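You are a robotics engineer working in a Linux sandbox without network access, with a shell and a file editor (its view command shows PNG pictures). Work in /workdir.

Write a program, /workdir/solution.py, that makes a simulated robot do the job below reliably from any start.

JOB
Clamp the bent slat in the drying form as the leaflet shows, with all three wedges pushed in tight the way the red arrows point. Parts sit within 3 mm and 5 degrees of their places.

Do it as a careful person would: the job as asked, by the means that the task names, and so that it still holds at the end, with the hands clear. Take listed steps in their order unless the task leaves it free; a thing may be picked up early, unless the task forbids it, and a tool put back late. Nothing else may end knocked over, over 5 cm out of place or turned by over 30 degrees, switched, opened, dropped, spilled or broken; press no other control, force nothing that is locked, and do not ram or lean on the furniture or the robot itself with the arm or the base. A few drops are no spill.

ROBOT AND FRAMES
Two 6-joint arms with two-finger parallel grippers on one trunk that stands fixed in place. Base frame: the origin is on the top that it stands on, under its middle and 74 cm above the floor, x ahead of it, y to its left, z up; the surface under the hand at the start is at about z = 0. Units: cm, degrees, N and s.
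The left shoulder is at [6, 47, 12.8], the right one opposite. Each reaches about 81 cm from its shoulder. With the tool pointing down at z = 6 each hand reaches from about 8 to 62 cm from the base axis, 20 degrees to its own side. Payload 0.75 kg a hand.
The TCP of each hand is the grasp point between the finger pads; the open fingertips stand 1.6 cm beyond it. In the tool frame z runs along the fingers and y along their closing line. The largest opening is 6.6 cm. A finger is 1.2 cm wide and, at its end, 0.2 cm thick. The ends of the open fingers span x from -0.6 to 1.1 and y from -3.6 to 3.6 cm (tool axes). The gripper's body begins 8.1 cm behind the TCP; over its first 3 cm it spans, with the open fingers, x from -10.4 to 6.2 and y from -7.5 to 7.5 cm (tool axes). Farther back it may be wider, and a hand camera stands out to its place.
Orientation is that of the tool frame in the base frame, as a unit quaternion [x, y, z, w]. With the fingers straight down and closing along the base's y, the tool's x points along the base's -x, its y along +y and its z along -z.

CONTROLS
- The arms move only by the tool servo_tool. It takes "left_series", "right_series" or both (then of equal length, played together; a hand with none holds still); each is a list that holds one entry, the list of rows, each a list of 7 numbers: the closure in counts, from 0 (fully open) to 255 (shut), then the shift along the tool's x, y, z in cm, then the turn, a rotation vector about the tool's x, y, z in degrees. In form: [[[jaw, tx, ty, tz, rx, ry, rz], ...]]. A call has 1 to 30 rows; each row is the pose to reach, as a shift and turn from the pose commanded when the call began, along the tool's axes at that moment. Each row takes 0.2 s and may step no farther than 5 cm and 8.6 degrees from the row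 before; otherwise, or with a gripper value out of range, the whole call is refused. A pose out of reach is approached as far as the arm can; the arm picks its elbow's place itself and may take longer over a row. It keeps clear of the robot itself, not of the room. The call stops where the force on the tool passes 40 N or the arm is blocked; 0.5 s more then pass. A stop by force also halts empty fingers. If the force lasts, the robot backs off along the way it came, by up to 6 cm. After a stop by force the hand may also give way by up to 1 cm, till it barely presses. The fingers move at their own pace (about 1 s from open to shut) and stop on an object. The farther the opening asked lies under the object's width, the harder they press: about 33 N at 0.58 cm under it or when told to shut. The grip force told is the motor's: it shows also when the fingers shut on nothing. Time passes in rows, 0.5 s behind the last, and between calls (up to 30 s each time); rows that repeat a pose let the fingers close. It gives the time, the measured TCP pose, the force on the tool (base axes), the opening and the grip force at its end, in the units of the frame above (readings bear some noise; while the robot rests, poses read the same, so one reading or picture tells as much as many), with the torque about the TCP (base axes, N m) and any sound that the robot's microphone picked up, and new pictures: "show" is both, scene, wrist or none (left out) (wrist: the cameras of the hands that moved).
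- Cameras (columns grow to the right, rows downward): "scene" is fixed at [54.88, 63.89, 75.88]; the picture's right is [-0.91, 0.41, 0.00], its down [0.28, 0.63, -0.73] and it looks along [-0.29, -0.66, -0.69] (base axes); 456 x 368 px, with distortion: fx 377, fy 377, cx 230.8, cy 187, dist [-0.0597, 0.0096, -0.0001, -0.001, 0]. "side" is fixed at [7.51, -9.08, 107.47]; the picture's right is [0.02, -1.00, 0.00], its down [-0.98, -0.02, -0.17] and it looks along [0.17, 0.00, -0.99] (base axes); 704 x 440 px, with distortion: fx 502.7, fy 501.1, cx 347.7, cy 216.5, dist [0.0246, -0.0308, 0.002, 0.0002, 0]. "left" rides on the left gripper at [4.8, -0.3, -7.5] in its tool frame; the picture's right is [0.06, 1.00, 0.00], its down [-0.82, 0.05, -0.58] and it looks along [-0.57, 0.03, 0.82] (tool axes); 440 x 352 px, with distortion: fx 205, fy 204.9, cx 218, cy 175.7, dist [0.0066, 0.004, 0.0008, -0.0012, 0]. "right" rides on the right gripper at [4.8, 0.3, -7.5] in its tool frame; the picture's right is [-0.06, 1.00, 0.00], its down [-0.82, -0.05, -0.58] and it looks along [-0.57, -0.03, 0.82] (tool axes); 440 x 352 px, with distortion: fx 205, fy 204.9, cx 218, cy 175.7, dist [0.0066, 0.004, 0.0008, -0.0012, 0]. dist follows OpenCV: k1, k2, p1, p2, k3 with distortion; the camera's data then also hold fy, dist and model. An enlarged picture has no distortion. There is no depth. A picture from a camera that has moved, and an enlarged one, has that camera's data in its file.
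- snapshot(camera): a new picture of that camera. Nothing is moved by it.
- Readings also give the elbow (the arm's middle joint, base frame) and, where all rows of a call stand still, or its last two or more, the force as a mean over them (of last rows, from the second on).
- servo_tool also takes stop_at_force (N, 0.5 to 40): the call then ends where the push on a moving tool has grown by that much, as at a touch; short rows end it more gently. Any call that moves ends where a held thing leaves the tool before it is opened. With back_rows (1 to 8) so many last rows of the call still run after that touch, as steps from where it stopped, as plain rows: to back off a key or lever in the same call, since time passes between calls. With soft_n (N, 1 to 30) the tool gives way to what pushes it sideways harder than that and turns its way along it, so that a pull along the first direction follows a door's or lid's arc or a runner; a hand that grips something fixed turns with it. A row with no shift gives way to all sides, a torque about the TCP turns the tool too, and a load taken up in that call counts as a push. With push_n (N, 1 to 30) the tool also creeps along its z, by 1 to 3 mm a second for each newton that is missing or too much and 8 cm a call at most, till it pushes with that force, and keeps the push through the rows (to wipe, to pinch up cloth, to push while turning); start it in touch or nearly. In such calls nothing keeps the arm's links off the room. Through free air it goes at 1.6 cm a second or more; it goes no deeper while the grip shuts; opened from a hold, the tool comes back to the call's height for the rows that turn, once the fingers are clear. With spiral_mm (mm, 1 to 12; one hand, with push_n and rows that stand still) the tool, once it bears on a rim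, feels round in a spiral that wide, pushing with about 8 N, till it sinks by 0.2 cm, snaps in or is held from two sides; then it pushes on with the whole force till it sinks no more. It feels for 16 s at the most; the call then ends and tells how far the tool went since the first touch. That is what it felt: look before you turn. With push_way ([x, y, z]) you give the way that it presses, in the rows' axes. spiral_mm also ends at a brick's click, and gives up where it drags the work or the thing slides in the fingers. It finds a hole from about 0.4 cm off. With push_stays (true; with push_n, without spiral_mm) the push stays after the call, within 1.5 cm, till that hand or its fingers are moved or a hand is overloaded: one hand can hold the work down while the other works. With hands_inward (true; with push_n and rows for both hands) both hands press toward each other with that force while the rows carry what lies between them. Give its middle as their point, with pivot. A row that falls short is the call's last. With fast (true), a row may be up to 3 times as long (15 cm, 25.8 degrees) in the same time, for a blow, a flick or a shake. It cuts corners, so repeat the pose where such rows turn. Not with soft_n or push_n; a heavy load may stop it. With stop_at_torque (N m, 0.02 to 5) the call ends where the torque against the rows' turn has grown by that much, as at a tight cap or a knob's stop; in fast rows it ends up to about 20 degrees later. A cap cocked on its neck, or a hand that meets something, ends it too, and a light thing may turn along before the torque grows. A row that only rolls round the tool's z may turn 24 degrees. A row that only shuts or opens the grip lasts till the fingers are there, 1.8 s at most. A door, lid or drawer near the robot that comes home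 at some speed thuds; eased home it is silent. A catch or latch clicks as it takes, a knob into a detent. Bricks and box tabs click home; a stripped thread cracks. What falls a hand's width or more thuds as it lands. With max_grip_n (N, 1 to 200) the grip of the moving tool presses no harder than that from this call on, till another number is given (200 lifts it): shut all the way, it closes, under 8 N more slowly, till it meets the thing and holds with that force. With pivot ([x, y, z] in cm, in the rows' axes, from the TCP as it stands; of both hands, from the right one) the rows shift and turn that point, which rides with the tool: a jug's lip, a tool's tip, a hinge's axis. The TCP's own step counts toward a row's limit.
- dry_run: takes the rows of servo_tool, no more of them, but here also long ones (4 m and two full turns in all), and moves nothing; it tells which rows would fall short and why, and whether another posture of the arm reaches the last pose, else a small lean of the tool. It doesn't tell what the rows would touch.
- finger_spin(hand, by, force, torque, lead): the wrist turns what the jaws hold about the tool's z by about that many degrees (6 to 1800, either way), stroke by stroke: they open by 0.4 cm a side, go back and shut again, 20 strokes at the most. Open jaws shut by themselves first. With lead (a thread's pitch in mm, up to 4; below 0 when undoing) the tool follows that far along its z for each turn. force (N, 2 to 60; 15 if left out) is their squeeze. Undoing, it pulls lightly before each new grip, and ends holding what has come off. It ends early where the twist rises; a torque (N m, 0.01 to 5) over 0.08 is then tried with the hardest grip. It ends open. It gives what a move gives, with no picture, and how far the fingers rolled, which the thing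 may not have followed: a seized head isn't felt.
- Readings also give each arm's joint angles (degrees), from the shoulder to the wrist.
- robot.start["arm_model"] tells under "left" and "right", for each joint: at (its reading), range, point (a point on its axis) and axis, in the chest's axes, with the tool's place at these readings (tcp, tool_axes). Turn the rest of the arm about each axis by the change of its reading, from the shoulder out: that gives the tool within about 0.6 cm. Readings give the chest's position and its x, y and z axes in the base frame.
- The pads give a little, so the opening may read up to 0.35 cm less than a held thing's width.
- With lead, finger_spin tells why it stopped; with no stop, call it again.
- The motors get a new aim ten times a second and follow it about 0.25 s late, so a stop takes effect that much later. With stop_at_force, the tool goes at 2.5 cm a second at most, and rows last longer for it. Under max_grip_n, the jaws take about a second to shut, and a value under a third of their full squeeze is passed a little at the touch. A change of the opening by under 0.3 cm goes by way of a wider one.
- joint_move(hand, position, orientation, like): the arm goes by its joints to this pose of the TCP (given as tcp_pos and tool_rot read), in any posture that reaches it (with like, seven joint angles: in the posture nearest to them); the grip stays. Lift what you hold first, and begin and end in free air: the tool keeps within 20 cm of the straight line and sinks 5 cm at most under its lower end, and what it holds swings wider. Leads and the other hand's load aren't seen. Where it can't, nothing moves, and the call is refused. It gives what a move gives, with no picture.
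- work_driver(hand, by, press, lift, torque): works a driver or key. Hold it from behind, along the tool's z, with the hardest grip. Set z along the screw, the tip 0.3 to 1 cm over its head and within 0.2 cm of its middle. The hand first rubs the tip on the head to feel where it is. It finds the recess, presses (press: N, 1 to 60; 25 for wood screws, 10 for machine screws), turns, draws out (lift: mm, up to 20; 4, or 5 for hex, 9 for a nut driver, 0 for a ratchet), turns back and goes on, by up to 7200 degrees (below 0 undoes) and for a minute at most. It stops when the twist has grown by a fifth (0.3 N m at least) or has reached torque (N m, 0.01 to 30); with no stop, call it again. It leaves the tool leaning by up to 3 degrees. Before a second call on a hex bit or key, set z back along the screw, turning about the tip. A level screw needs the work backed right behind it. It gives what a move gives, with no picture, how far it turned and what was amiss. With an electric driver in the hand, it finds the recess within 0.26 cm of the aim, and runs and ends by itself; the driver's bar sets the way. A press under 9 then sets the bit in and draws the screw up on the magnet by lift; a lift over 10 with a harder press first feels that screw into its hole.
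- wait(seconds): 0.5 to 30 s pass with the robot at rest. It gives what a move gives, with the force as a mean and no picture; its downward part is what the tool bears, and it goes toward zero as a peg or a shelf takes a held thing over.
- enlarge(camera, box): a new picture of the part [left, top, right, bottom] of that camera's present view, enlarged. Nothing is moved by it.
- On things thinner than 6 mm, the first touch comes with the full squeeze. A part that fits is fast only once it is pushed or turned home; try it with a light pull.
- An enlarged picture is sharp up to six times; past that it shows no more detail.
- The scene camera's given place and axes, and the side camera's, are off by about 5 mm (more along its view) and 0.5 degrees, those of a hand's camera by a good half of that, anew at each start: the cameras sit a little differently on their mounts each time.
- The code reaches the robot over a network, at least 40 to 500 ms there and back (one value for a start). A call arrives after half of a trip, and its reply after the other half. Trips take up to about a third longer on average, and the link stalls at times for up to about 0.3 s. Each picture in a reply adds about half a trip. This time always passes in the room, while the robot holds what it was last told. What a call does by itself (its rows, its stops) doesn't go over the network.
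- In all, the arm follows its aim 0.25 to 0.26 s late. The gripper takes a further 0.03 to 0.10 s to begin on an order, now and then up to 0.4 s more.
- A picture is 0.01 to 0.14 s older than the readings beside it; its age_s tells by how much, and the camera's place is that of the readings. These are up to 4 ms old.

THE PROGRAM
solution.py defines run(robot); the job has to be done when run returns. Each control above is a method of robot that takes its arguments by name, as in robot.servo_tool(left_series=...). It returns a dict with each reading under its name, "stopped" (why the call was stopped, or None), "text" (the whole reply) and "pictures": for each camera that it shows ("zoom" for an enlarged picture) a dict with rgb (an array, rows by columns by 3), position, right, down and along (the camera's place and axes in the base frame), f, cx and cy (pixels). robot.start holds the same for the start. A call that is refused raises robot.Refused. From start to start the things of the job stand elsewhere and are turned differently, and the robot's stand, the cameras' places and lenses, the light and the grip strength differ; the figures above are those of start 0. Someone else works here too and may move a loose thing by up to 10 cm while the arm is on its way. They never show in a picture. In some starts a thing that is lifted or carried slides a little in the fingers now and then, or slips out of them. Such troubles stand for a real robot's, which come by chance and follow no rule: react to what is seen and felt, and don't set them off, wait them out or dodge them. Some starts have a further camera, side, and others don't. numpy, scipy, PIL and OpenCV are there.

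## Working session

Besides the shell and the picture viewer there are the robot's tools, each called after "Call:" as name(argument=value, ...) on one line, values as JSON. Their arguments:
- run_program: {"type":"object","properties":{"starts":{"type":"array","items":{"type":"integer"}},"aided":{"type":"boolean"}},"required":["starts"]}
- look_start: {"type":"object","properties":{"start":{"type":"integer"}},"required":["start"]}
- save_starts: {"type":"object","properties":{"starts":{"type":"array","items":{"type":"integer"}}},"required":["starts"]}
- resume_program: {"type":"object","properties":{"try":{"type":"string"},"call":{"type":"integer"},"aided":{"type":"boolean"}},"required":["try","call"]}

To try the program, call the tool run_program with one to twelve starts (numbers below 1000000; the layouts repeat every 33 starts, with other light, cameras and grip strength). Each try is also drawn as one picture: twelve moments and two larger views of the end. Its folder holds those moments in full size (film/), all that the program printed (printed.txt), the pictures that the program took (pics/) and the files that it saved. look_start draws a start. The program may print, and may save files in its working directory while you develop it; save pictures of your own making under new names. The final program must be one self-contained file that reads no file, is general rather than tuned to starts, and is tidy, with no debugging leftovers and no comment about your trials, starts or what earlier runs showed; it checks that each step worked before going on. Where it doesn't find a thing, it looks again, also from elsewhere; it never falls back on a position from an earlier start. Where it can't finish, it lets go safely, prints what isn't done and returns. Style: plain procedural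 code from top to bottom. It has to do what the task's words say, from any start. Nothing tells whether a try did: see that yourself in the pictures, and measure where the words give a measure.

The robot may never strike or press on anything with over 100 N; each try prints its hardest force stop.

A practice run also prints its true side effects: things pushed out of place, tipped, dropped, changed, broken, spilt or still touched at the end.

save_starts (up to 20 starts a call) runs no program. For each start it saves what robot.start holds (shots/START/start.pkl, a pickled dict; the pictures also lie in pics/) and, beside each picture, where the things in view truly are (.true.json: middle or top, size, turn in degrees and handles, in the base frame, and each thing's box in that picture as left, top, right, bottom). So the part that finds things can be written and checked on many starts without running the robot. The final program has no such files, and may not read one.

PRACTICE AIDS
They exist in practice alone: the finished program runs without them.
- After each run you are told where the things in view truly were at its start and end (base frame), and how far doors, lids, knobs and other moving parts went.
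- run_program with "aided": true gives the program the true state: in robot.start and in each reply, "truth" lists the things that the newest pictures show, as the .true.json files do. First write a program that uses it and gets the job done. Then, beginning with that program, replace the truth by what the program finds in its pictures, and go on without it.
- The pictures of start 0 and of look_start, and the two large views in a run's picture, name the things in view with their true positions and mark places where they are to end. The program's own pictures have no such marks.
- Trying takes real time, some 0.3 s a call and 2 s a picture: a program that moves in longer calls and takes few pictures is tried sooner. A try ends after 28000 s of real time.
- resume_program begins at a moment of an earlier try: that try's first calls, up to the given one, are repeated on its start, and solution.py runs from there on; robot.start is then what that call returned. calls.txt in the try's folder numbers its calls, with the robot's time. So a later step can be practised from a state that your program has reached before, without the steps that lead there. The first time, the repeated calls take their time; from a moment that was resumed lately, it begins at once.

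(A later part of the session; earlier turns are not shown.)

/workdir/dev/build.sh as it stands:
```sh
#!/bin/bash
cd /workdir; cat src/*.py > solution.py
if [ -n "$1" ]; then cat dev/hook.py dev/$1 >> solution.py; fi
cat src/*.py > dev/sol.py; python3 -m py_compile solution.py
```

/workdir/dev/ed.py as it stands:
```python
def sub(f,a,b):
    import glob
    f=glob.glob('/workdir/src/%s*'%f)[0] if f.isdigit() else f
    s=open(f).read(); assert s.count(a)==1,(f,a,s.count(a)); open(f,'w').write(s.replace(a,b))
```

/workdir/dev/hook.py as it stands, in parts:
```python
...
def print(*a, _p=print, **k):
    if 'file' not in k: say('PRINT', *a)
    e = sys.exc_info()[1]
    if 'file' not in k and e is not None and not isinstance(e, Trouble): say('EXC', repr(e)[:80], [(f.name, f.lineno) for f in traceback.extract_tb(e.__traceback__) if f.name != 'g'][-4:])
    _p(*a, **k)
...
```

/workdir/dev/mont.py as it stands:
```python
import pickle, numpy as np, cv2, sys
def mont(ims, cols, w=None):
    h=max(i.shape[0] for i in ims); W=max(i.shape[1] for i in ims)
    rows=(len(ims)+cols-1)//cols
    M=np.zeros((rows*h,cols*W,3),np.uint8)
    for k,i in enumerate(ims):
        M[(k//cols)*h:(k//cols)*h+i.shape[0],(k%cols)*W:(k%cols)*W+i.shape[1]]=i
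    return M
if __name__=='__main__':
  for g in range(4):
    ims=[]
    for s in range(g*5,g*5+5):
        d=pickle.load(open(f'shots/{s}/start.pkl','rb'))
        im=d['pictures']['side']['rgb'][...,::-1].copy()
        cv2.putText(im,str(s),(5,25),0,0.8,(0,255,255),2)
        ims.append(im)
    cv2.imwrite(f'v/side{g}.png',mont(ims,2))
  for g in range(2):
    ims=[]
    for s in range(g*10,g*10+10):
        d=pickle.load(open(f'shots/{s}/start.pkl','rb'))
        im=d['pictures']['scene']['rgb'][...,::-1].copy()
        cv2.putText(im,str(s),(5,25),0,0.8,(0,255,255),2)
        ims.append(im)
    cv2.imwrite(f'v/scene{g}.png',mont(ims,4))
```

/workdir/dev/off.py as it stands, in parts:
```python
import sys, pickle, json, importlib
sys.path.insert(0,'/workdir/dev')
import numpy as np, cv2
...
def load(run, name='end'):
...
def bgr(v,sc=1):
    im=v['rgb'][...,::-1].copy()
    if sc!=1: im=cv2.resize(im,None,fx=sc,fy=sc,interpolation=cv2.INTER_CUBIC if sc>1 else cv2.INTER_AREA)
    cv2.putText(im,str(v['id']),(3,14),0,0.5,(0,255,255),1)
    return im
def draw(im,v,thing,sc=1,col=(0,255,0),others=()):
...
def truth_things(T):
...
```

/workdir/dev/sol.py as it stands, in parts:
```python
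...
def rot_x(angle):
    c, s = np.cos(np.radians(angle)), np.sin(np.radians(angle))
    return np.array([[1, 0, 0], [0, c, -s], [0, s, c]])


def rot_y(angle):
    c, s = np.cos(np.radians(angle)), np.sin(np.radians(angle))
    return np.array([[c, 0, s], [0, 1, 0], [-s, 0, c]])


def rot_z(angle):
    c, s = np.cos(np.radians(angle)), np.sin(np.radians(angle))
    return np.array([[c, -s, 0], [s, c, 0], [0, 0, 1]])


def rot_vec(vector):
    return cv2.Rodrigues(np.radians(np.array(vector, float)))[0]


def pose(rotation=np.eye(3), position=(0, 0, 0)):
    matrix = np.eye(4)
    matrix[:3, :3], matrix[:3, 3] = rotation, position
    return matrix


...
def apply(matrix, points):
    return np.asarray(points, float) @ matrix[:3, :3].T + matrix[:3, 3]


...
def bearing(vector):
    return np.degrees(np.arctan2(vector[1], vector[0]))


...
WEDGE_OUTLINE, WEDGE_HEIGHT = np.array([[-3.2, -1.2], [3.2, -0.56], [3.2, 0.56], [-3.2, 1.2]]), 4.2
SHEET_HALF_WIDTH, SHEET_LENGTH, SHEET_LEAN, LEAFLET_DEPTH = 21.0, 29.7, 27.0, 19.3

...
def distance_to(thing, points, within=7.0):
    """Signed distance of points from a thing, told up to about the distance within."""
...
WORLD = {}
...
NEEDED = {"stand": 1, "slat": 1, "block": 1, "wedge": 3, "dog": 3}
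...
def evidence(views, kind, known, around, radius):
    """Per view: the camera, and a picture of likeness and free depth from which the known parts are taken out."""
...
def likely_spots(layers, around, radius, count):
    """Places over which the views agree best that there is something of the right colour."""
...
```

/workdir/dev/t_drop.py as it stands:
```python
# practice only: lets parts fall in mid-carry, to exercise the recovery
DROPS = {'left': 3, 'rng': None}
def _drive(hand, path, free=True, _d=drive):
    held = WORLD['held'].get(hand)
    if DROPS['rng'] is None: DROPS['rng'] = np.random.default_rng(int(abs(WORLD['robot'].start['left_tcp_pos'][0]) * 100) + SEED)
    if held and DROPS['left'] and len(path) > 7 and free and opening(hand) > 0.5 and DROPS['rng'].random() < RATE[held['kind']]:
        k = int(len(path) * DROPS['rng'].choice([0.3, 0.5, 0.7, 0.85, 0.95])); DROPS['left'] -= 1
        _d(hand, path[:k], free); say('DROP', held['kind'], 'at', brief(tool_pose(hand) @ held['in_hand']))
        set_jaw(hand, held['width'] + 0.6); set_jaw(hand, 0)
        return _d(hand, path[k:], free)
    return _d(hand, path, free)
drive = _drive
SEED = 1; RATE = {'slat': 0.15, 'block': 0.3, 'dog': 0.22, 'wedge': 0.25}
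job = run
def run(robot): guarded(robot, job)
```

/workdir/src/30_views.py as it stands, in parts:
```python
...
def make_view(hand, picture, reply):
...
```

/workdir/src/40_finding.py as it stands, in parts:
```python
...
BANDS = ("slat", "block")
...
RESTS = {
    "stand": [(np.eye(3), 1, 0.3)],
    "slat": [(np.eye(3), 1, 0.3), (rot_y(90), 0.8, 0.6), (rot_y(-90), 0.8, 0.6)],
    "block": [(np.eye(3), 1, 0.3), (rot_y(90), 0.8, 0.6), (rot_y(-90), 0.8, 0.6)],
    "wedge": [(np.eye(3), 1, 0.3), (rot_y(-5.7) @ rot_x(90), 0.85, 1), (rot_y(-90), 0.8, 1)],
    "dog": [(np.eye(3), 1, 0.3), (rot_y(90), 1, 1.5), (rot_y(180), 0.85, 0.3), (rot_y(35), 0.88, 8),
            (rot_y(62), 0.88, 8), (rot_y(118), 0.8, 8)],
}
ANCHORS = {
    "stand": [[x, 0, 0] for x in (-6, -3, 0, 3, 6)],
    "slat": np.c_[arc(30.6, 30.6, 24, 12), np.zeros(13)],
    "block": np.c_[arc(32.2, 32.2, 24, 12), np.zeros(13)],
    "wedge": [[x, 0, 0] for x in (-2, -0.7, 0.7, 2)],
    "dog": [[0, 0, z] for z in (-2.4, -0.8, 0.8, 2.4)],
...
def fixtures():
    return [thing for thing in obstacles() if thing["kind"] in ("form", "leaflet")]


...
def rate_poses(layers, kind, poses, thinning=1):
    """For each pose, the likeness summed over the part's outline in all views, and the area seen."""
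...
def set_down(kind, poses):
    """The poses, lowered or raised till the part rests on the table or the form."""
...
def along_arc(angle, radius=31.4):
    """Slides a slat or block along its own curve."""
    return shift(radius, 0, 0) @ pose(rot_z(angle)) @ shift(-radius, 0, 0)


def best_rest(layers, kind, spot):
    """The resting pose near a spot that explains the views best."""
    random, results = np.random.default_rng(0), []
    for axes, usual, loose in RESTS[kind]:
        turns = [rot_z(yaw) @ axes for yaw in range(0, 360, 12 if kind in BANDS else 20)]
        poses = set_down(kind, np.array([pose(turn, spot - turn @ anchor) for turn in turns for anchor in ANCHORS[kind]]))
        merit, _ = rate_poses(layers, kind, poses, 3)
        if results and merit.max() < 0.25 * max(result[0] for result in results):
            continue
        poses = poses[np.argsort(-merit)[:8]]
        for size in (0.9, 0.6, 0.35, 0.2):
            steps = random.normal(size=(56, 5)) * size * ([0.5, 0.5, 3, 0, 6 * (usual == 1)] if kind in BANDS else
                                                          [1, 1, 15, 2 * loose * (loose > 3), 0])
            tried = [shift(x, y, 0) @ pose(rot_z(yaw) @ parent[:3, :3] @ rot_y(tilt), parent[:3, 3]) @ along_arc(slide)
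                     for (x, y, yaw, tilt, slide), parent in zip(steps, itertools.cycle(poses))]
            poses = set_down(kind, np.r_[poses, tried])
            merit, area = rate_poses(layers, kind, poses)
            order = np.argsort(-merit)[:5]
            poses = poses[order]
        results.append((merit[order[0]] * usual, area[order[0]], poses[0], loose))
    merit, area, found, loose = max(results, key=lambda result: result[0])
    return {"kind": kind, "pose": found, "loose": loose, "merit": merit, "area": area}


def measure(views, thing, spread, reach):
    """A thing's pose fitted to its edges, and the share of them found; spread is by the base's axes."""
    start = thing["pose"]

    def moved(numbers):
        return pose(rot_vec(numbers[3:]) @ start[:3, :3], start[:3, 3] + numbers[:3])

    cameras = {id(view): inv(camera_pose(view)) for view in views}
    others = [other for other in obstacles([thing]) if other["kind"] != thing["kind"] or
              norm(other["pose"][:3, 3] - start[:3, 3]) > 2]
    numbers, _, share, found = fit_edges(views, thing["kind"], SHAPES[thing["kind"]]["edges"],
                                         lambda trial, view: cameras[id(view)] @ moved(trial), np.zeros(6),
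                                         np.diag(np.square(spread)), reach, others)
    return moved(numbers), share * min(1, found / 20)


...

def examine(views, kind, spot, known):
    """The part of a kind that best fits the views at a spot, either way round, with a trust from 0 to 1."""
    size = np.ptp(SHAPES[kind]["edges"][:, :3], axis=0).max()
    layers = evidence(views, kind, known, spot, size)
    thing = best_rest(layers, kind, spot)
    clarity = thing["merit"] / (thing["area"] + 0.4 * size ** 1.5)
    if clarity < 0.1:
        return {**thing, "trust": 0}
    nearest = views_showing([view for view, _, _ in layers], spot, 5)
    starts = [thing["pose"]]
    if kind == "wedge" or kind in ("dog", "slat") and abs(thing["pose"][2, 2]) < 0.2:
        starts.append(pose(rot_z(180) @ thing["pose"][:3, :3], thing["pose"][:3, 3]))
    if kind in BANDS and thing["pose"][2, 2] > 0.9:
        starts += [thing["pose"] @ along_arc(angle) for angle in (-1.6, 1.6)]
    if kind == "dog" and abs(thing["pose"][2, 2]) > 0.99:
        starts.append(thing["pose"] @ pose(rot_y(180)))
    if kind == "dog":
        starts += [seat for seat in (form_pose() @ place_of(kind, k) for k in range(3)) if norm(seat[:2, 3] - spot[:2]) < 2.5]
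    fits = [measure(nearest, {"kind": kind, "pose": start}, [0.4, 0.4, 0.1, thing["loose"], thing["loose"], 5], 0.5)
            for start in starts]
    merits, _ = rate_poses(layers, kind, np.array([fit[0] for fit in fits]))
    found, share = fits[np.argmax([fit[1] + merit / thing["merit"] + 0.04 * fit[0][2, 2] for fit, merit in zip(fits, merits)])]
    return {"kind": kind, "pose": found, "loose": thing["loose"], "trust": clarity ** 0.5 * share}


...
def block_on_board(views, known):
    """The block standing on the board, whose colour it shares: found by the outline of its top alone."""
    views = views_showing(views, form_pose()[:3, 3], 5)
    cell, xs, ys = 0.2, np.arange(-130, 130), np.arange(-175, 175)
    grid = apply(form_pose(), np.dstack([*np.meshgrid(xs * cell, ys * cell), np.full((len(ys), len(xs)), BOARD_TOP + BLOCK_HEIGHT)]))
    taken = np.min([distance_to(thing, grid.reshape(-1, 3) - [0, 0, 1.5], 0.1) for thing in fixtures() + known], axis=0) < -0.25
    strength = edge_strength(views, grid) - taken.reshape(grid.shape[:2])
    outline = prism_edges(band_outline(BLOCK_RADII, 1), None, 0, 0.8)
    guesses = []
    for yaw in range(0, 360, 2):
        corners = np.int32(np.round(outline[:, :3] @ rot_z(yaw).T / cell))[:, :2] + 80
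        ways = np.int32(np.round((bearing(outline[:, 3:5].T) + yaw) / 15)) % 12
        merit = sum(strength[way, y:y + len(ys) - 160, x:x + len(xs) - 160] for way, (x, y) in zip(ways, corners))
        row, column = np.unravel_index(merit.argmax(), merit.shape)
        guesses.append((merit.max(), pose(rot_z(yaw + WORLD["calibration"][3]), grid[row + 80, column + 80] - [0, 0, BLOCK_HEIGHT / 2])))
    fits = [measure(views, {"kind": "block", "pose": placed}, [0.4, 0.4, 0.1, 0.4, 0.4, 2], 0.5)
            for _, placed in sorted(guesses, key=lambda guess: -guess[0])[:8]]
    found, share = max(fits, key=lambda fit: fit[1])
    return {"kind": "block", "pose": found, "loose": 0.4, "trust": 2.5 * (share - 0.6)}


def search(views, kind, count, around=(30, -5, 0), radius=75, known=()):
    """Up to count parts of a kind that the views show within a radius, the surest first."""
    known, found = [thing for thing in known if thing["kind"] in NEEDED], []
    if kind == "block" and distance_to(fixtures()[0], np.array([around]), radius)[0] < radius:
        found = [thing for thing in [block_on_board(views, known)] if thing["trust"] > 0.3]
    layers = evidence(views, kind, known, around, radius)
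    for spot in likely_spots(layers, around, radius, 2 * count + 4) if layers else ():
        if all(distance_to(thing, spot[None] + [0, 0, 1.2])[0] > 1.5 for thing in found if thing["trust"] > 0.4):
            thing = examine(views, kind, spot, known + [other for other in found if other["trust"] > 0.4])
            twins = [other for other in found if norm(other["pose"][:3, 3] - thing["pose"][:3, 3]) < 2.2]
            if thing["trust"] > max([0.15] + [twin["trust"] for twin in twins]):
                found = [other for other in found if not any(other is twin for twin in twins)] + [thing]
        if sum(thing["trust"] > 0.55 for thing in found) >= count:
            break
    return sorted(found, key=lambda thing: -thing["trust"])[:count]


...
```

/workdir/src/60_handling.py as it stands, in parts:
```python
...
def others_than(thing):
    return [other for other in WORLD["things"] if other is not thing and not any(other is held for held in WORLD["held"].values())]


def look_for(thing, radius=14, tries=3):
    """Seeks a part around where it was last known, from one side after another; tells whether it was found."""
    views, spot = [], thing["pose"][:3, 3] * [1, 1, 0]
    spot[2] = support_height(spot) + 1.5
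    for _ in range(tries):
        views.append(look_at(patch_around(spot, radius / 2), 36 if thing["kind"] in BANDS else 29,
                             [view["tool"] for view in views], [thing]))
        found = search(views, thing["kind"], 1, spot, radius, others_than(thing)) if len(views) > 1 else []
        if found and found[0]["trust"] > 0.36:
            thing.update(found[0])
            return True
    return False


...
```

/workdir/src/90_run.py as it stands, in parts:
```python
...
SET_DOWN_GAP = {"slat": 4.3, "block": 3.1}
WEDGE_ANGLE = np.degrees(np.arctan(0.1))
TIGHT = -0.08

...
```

View /workdir/v/a.png

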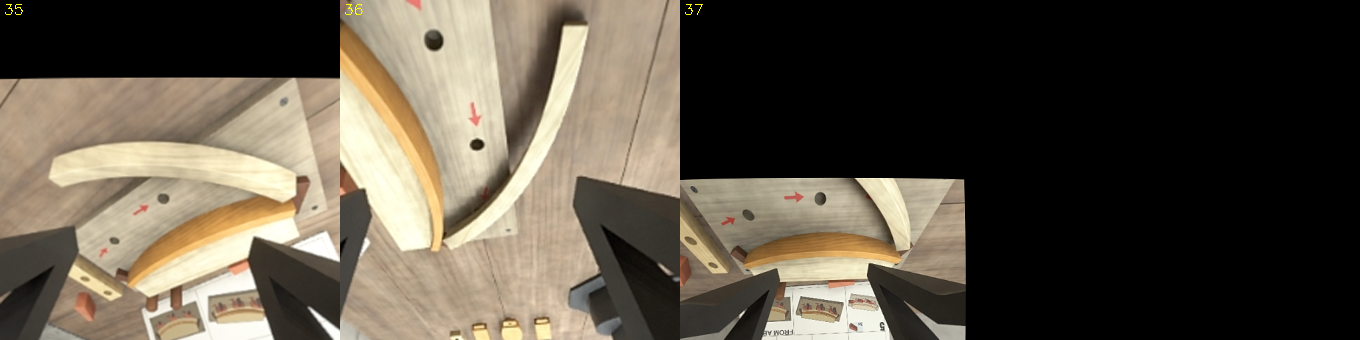

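```bash
cd /workdir && cp -r src src_ctx7a && python3 - <<'E'
import sys; sys.path.insert(0,'/workdir/dev')
from ed import sub
sub('40','''    "wedge": [(np.eye(3), 1, 0.3), (rot_y(-5.7) @ rot_x(90), 0.85, 1), (rot_y(-90), 0.8, 1)],
    "dog": [(np.eye(3), 1, 0.3), (rot_y(90), 1, 1.5), (rot_y(180), 0.85, 0.3), (rot_y(35), 0.88, 8),
            (rot_y(62), 0.88, 8), (rot_y(118), 0.8, 8)],
}
''','''    "wedge": [(np.eye(3), 1, 0.3), (rot_y(WEDGE_ANGLE) @ rot_x(90), 0.85, 1), (rot_y(-90), 0.8, 1)],
    "dog": [(np.eye(3), 1, 0.3), (rot_y(90), 1, 1.5), (rot_y(180), 0.85, 0.3), (rot_y(35), 0.88, 8),
            (rot_y(62), 0.88, 8), (rot_y(118), 0.8, 8)],
}
# A part that has fallen against something may lean any way.
BAND_LEANINGS = [([rot_x(pitch) @ rot_y(roll + more) for pitch in (-12, 0, 12) for more in (-25, 0, 25)], 1, 4)
                 for roll in (0, 90, -90)]
LEANINGS = {
    "slat": BAND_LEANINGS,
    "block": BAND_LEANINGS,
    "wedge": [([rot_y(pitch) @ rot_x(roll + more) for pitch in (-55, -25, 0, 25, 55) for more in (-15, 15)], 1, 8)
              for roll in (-60, 0, 60)],
    "dog": [([rot_y(tilt + more) for more in (-25, 0, 25)], 1, 8) for tilt in (45, 135)],
}
''')
sub('10','''SHEET_HALF_WIDTH, SHEET_LENGTH''','''WEDGE_ANGLE = np.degrees(np.arctan(0.1))
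SHEET_HALF_WIDTH, SHEET_LENGTH''')
sub('90','''WEDGE_ANGLE = np.degrees(np.arctan(0.1))
''','')
s=open('/workdir/src/40_finding.py').read()
a=s.index('def best_rest('); b=s.index('def measure(')
s=s[:a]+'''def best_rest(layers, kind, spot, rests):
    """The resting pose near a spot that explains the views best."""
    random, results = np.random.default_rng(0), []
    for axes, usual, loose in rests:
        turns = [rot_z(yaw) @ tilt for yaw in range(0, 360, 12 if kind in BANDS else 20) for tilt in np.reshape(axes, (-1, 3, 3))]
        poses = set_down(kind, np.array([pose(turn, spot - turn @ anchor) for turn in turns for anchor in ANCHORS[kind]]))
        merit, _ = rate_poses(layers, kind, poses, 3)
        if results and merit.max() < 0.25 * max(result[0] for result in results):
            continue
        poses, leaning = poses[np.argsort(-merit)[:8]], loose > 3
        spread = [0.5, 0.5, 0, 0, 0, 3] if kind in BANDS else [1, 1, 0, 0, 0, 15]
        spread += leaning * np.array([0, 0, 0.5, 1.8 * loose, 1.8 * loose, 0])
        for size in np.repeat((0.9, 0.6, 0.35, 0.2), 3 if leaning else 1):
            tried = [pose(rot_vec(step[3:]) @ parent[:3, :3], parent[:3, 3] + step[:3])
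                     for step, parent in zip(random.normal(size=(56, 6)) * size * spread, itertools.cycle(poses))]
            if kind in BANDS:
                tried = [placed @ along_arc(6 * size * random.normal()) for placed in tried]
            tried = np.r_[poses, tried]
            poses = set_down(kind, tried)
            if leaning:
                poses[:, 2, 3] = np.maximum(poses[:, 2, 3], tried[:, 2, 3])
            merit, area = rate_poses(layers, kind, poses)
            order = np.argsort(-merit)[:5]
            poses = poses[order]
        results.append((merit[order[0]] * usual, area[order[0]], poses[0], loose))
    merit, area, found, loose = max(results, key=lambda result: result[0])
    return {"kind": kind, "pose": found, "loose": loose, "merit": merit, "area": area}


'''+s[b:]
open('/workdir/src/40_finding.py','w').write(s)
sub('40','''def examine(views, kind, spot, known):''','''def examine(views, kind, spot, known, rests):''')
sub('40','best_rest(layers, kind, spot)\n','best_rest(layers, kind, spot, rests)\n')
sub('40','''    if kind == "wedge" or kind in ("dog", "slat") and abs(thing["pose"][2, 2]) < 0.2:
        starts.append(pose(rot_z(180) @ thing["pose"][:3, :3], thing["pose"][:3, 3]))
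    if kind in BANDS and thing["pose"][2, 2] > 0.9:
''','''    if kind == "wedge" or kind in ("dog", "slat") and abs(thing["pose"][2, 2]) < 0.2:
        starts.append(pose(rot_z(180) @ thing["pose"][:3, :3], thing["pose"][:3, 3]))
    if kind in BANDS:
''')
sub('40','''    fits = [measure(nearest, {"kind": kind, "pose": start}, [0.4, 0.4, 0.1, thing["loose"], thing["loose"], 5], 0.5)
            for start in starts]
''','''    spread = [0.4, 0.4, 0.4 if thing["loose"] > 3 else 0.1, thing["loose"], thing["loose"], 5]
    fits = [measure(nearest, {"kind": kind, "pose": start}, spread, 0.5) for start in starts]
''')
sub('40','''    found, share = max(fits, key=lambda fit: fit[1])
    return {"kind": "block"''','''    fits = [(found, share * all(distance_to(thing, apply(found, ANCHORS["block"])).min() > 0.3 for thing in fixtures() + known))
            for found, share in fits]
    found, share = max(fits, key=lambda fit: fit[1])
    return {"kind": "block"''')
sub('40','''def search(views, kind, count, around=(30, -5, 0), radius=75, known=()):''','''def search(views, kind, count, around=(30, -5, 0), radius=75, known=(), leaning=False):''')
sub('40','''            thing = examine(views, kind, spot, known + [other for other in found if other["trust"] > 0.4])
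''','''            others = known + [other for other in found if other["trust"] > 0.4]
            thing = examine(views, kind, spot, others, RESTS[kind])
            if leaning and 0 < thing["trust"] < 0.7:
                leant = examine(views, kind, spot, others, LEANINGS[kind])
                thing = leant if leant["trust"] > 1.15 * thing["trust"] else thing
''')
sub('60','others_than(thing)) if len(views) > 1 else []','others_than(thing), thing["kind"] in LEANINGS) if len(views) > 1 else []')
E
dev/build.sh t_drop.py; cat > dev/lean.py <<'E'
import sys,time; sys.path.insert(0,'/workdir/dev')
from off import *
CASES=[('029_start9','wedge',(122,123),(30.3,-5,4.2)),('029_start9','wedge',(136,137),(30,-6,4.2)),('029_start9','wedge',(144,145),(30,-6,4.2)),('029_start0','block',(35,36),(29,-1,4.2)),
 ('029_start1','slat',(25,26),(29,9,1.5)),('029_start3','wedge',(92,93),(25,-10,1.5)),('029_start3','wedge',(111,112),(22,-15,1.5)),('028_start5','dog',(21,22),(30.5,-22.3,1.5)),('028_start5','slat',(30,31),(30,-1,4)),('028_start16','dog',(70,71),(31,-22,4.2)),('027_start16','dog',(75,76),(29.3,-11,4.2))]
CASES+=eval(open('/workdir/dev/cases.txt').read())
for n,(run,kind,ids,spot) in enumerate(CASES):
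    if sys.argv[1:] and str(n) not in sys.argv[1:]: continue
    d=pickle.load(open(f'/workdir/runs/{run}/end.pkl','rb')); WORLD.clear(); WORLD.update(d['W']); WORLD['held']={}
    vs=[make_view(*d['views'][k]) for k in ids]; T=truth_things(d['views'][ids[-1]][2]['truth'])
    tr=min((t for t in T if t['kind']==kind),key=lambda t:norm(t['pose'][:2,3]-spot[:2]))
    keep=[t for t in WORLD['things'] if t['kind'] in('leaflet','stand') or any(u is not tr and u['kind']==t['kind'] and norm(u['pose'][:3,3]-t['pose'][:3,3])<1 for u in T)]
    WORLD['things']=keep; t0=time.time(); r=search(vs,kind,1,np.array(spot),14,keep,True)
    print(n,run,kind,'truth',tr['t']['centre'],tr['t']['yaw'],tr['t']['tilt'],'|',[(x['pose'][:3,3],'yaw %.0f tilt %.0f t%.2f loose %s'%(bearing(x['pose'][:3,0]),np.degrees(np.arccos(x['pose'][2,2])),x['trust'],x['loose'])) for x in r],'%.1fs'%(time.time()-t0))
E
echo "[]" > dev/cases.txt; python3 dev/lean.py
```

```text
0 029_start9 wedge truth [31.0, -6.0, 5.1] -88.0 31 | [(array([30.74, -5.67,  4.23]), 'yaw 99 tilt 68 t0.41 loose 8')] 1.7s
1 029_start9 wedge truth [31.0, -6.0, 5.1] -88.0 31 | [(array([29.96, -5.94,  4.63]), 'yaw -96 tilt 0 t0.30 loose 0.3')] 3.8s
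2 029_start9 wedge truth [31.0, -6.0, 5.1] -88.0 31 | [(array([30.55, -5.68,  4.56]), 'yaw 99 tilt 73 t0.36 loose 8')] 3.6s
3 029_start0 block truth [26.1, 2.1, 3.8] -126.0 23 | [(array([ 18.93, -10.11,   1.6 ]), 'yaw -9 tilt 19 t0.22 loose 4')] 12.5s
4 029_start1 slat truth [28.0, 11.0, 2.2] -154.0 90 | [(array([27.55, 11.49,  0.64]), 'yaw 153 tilt 91 t0.54 loose 4')] 3.4s
5 029_start3 wedge truth [21.1, -10.4, 0.9] -127.0 90 | [(array([ 20.53, -10.35,   0.89]), 'yaw 53 tilt 92 t0.61 loose 1')] 1.2s
6 029_start3 wedge truth [21.1, -10.3, 0.9] -127.0 90 | [(array([ 20.54, -10.32,   0.89]), 'yaw 53 tilt 92 t0.71 loose 1')] 0.4s
7 028_start5 dog truth [31.5, -22.3, 3.4] 22.0 38 | [(array([ 30.42, -21.95,   3.28]), 'yaw -145 tilt 21 t0.32 loose 8')] 1.5s
8 028_start5 slat truth [27.6, 2.9, 5.4] -106.0 0 | [(array([25.18,  3.27,  5.24]), 'yaw -16 tilt 0 t0.66 loose 0.3')] 1.3s
9 028_start16 dog truth [28.2, -21.1, 4.0] -93.0 90 | [(array([ 28.15, -20.64,   3.75]), 'yaw 29 tilt 90 t0.71 loose 1.5')] 0.6s
10 027_start16 dog truth [29.3, -11.2, 4.6] 124.0 0 | [(array([ 29.22, -10.78,   4.4 ]), 'yaw 1 tilt 0 t0.47 loose 0.3')] 1.7s
```

```bash
cd /workdir && cat > dev/tmp.py <<'E'
import sys,time; sys.path.insert(0,'/workdir/dev')
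from off import *
ims=[]
for run,kind,ids,spot,starts in [('029_start9','wedge',(122,123),(30.3,-5,4.2),[pose(rot_z(92)@rot_x(r),(30.8,-5.7,5.0)) for r in (31,-31)]),
   ('029_start0','block',(35,36),(29,-1,4.2),[pose(rot_z(-36)@rot_x(p)@rot_y(r),(25,3.2,3.8)) for p in (10,15,20) for r in (-15,0,15)])]:
    d,V=load(run); WORLD['held']={}; vs=[V[k] for k in ids]; T=truth_things(d['views'][ids[-1]][2]['truth'])
    tr=min((t for t in T if t['kind']==kind),key=lambda t:norm(t['pose'][:2,3]-spot[:2]))
    keep=[t for t in WORLD['things'] if t['kind'] in('leaflet','stand') or any(u is not tr and u['kind']==t['kind'] and norm(u['pose'][:3,3]-t['pose'][:3,3])<1 for u in T)]
    WORLD['things']=keep; known=[t for t in keep if t['kind'] in NEEDED]
    layers=evidence(vs,kind,known,np.array(spot),14); best=None
    for P in starts:
        for _ in range(2): P,share=measure(vs,{'kind':kind,'pose':P},[.6,.6,.6,8,8,5],1.0)
        if best is None or share>best[1]: best=(P,share)
    P=best[0]; r=search(vs,kind,1,np.array(spot),14,keep,True)[0]
    print(kind,'true',P[:3,3],P[2,:3],best[1],rate_poses(layers,kind,np.array([P,r['pose']])), likely_spots(layers,np.array(spot),14,6))
    for v,_,layer in layers:
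        im=bgr(v,1); draw(im,v,{'kind':kind,'pose':P}); draw(im,v,r,col=(0,0,255)); ims+=[im,np.dstack([np.uint8(127+127*layer[...,0])]*3)]
cv2.imwrite('/workdir/v/a.png',mont(ims,4))
E
python3 dev/tmp.py
```

```text
wedge true [30.53 -5.66  4.83] [-0.02  0.49  0.87] 0.8681818181818182 (array([23.8 , 20.55]), array([41.02, 54.79])) [array([30.1 , -7.  ,  2.57]), array([30.7 , -3.4 ,  2.57]), array([16.3 ,  2.  , -0.18]), array([ 31.3 , -19.  ,  -0.18]), array([ 43.9 , -10.6 ,  -0.18]), array([ 34.9 , -19.  ,  -0.18])]
block true [24.77  2.71  4.31] [-0.4   0.09  0.91] 0.8310991957104558 (array([27.24, 31.31]), array([157.24, 107.36])) [array([19.2 , -9.6 , -0.14]), array([20.4 , -5.4 , -0.14]), array([21.6 , -1.8 , -0.14]), array([39.  , -1.8 ,  5.86]), array([40.2 ,  7.8 ,  5.86]), array([39.  , -8.4 ,  5.86])]
```

View /workdir/v/a.png

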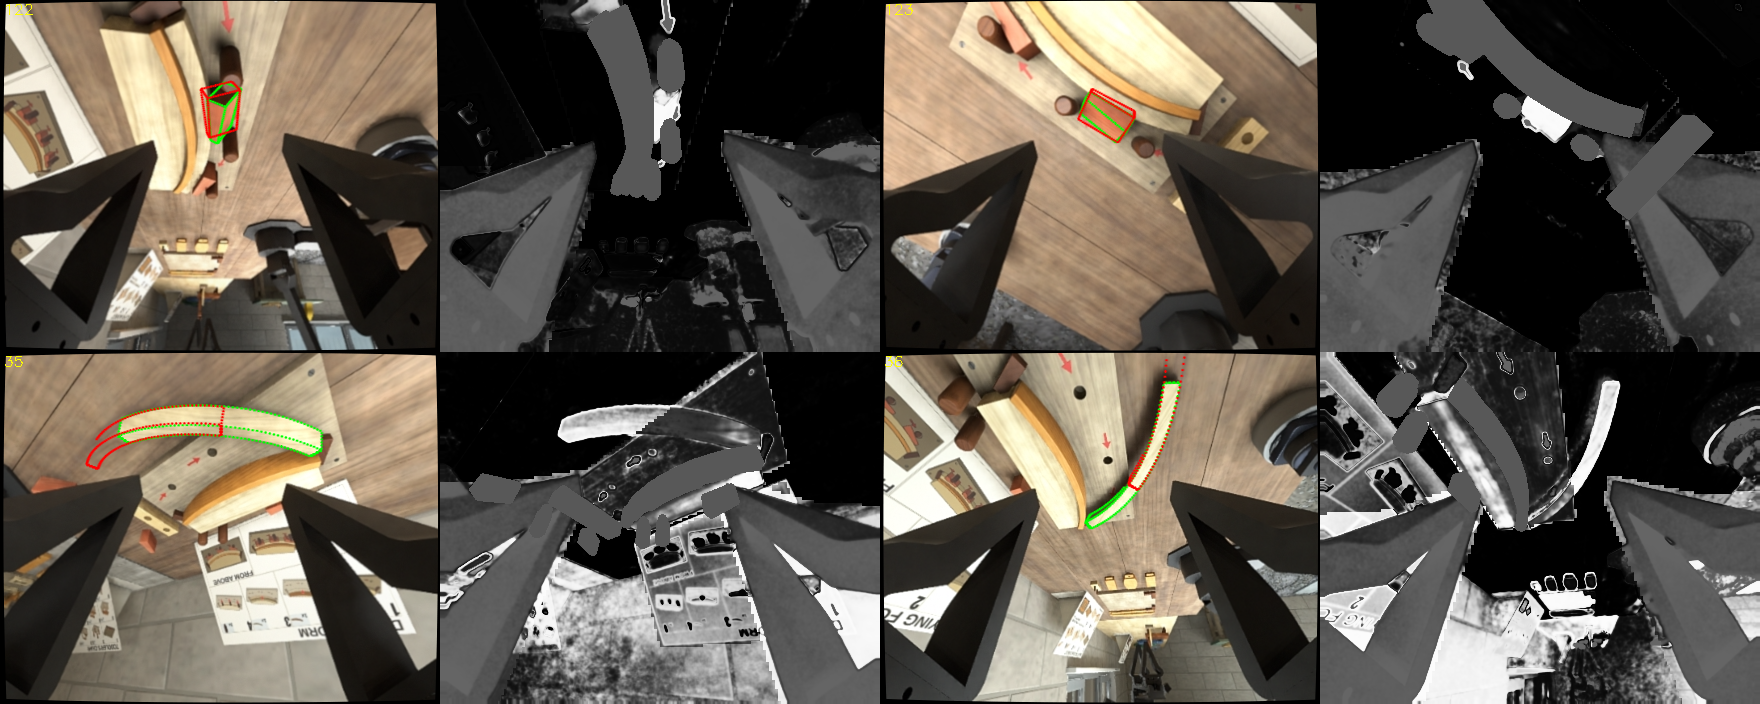

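```bash
cd /workdir && wc -l src/*.py && ls dev
```

```text
   286 src/10_geometry.py
   355 src/20_arm.py
   254 src/30_views.py
   343 src/40_finding.py
   236 src/50_planning.py
   334 src/60_handling.py
   278 src/90_run.py
  2086 total
acc.pkl
adv.py
base0.py
blk.py
build.sh
cal1.pkl
cal1.py
cal2.pkl
cal2.py
cal3.py
cases.txt
crop.py
det.py
det2.py
dims.py
dims2.py
dims3.py
dryfit.py
dryfit2.py
dryrows.pkl
ed.py
fing.py
fits.py
fitted.pkl
fitted2.pkl
flat.py
flip.py
fr.py
gmm.py
gmm2.py
hand.py
hook.py
inhand.py
inhand2.py
l.sh
lag.pkl
lag.py
lag2.py
lag3.py
lay.py
leafm.py
lean.py
m.py
mont.py
noise.py
noise2.py
noise3.py
o.sh
off.py
resume.py
s.sh
sends.py
show.py
sol.py
stats.py
stats2.py
t_close.py
t_drop.py
t_dry.py
t_flat.py
t_force.py
t_job.py
t_leaf.py
t_peek.py
t_pin.py
t_replay.py
t_survey.py
tmp.py
tri.py
vis0.py
```

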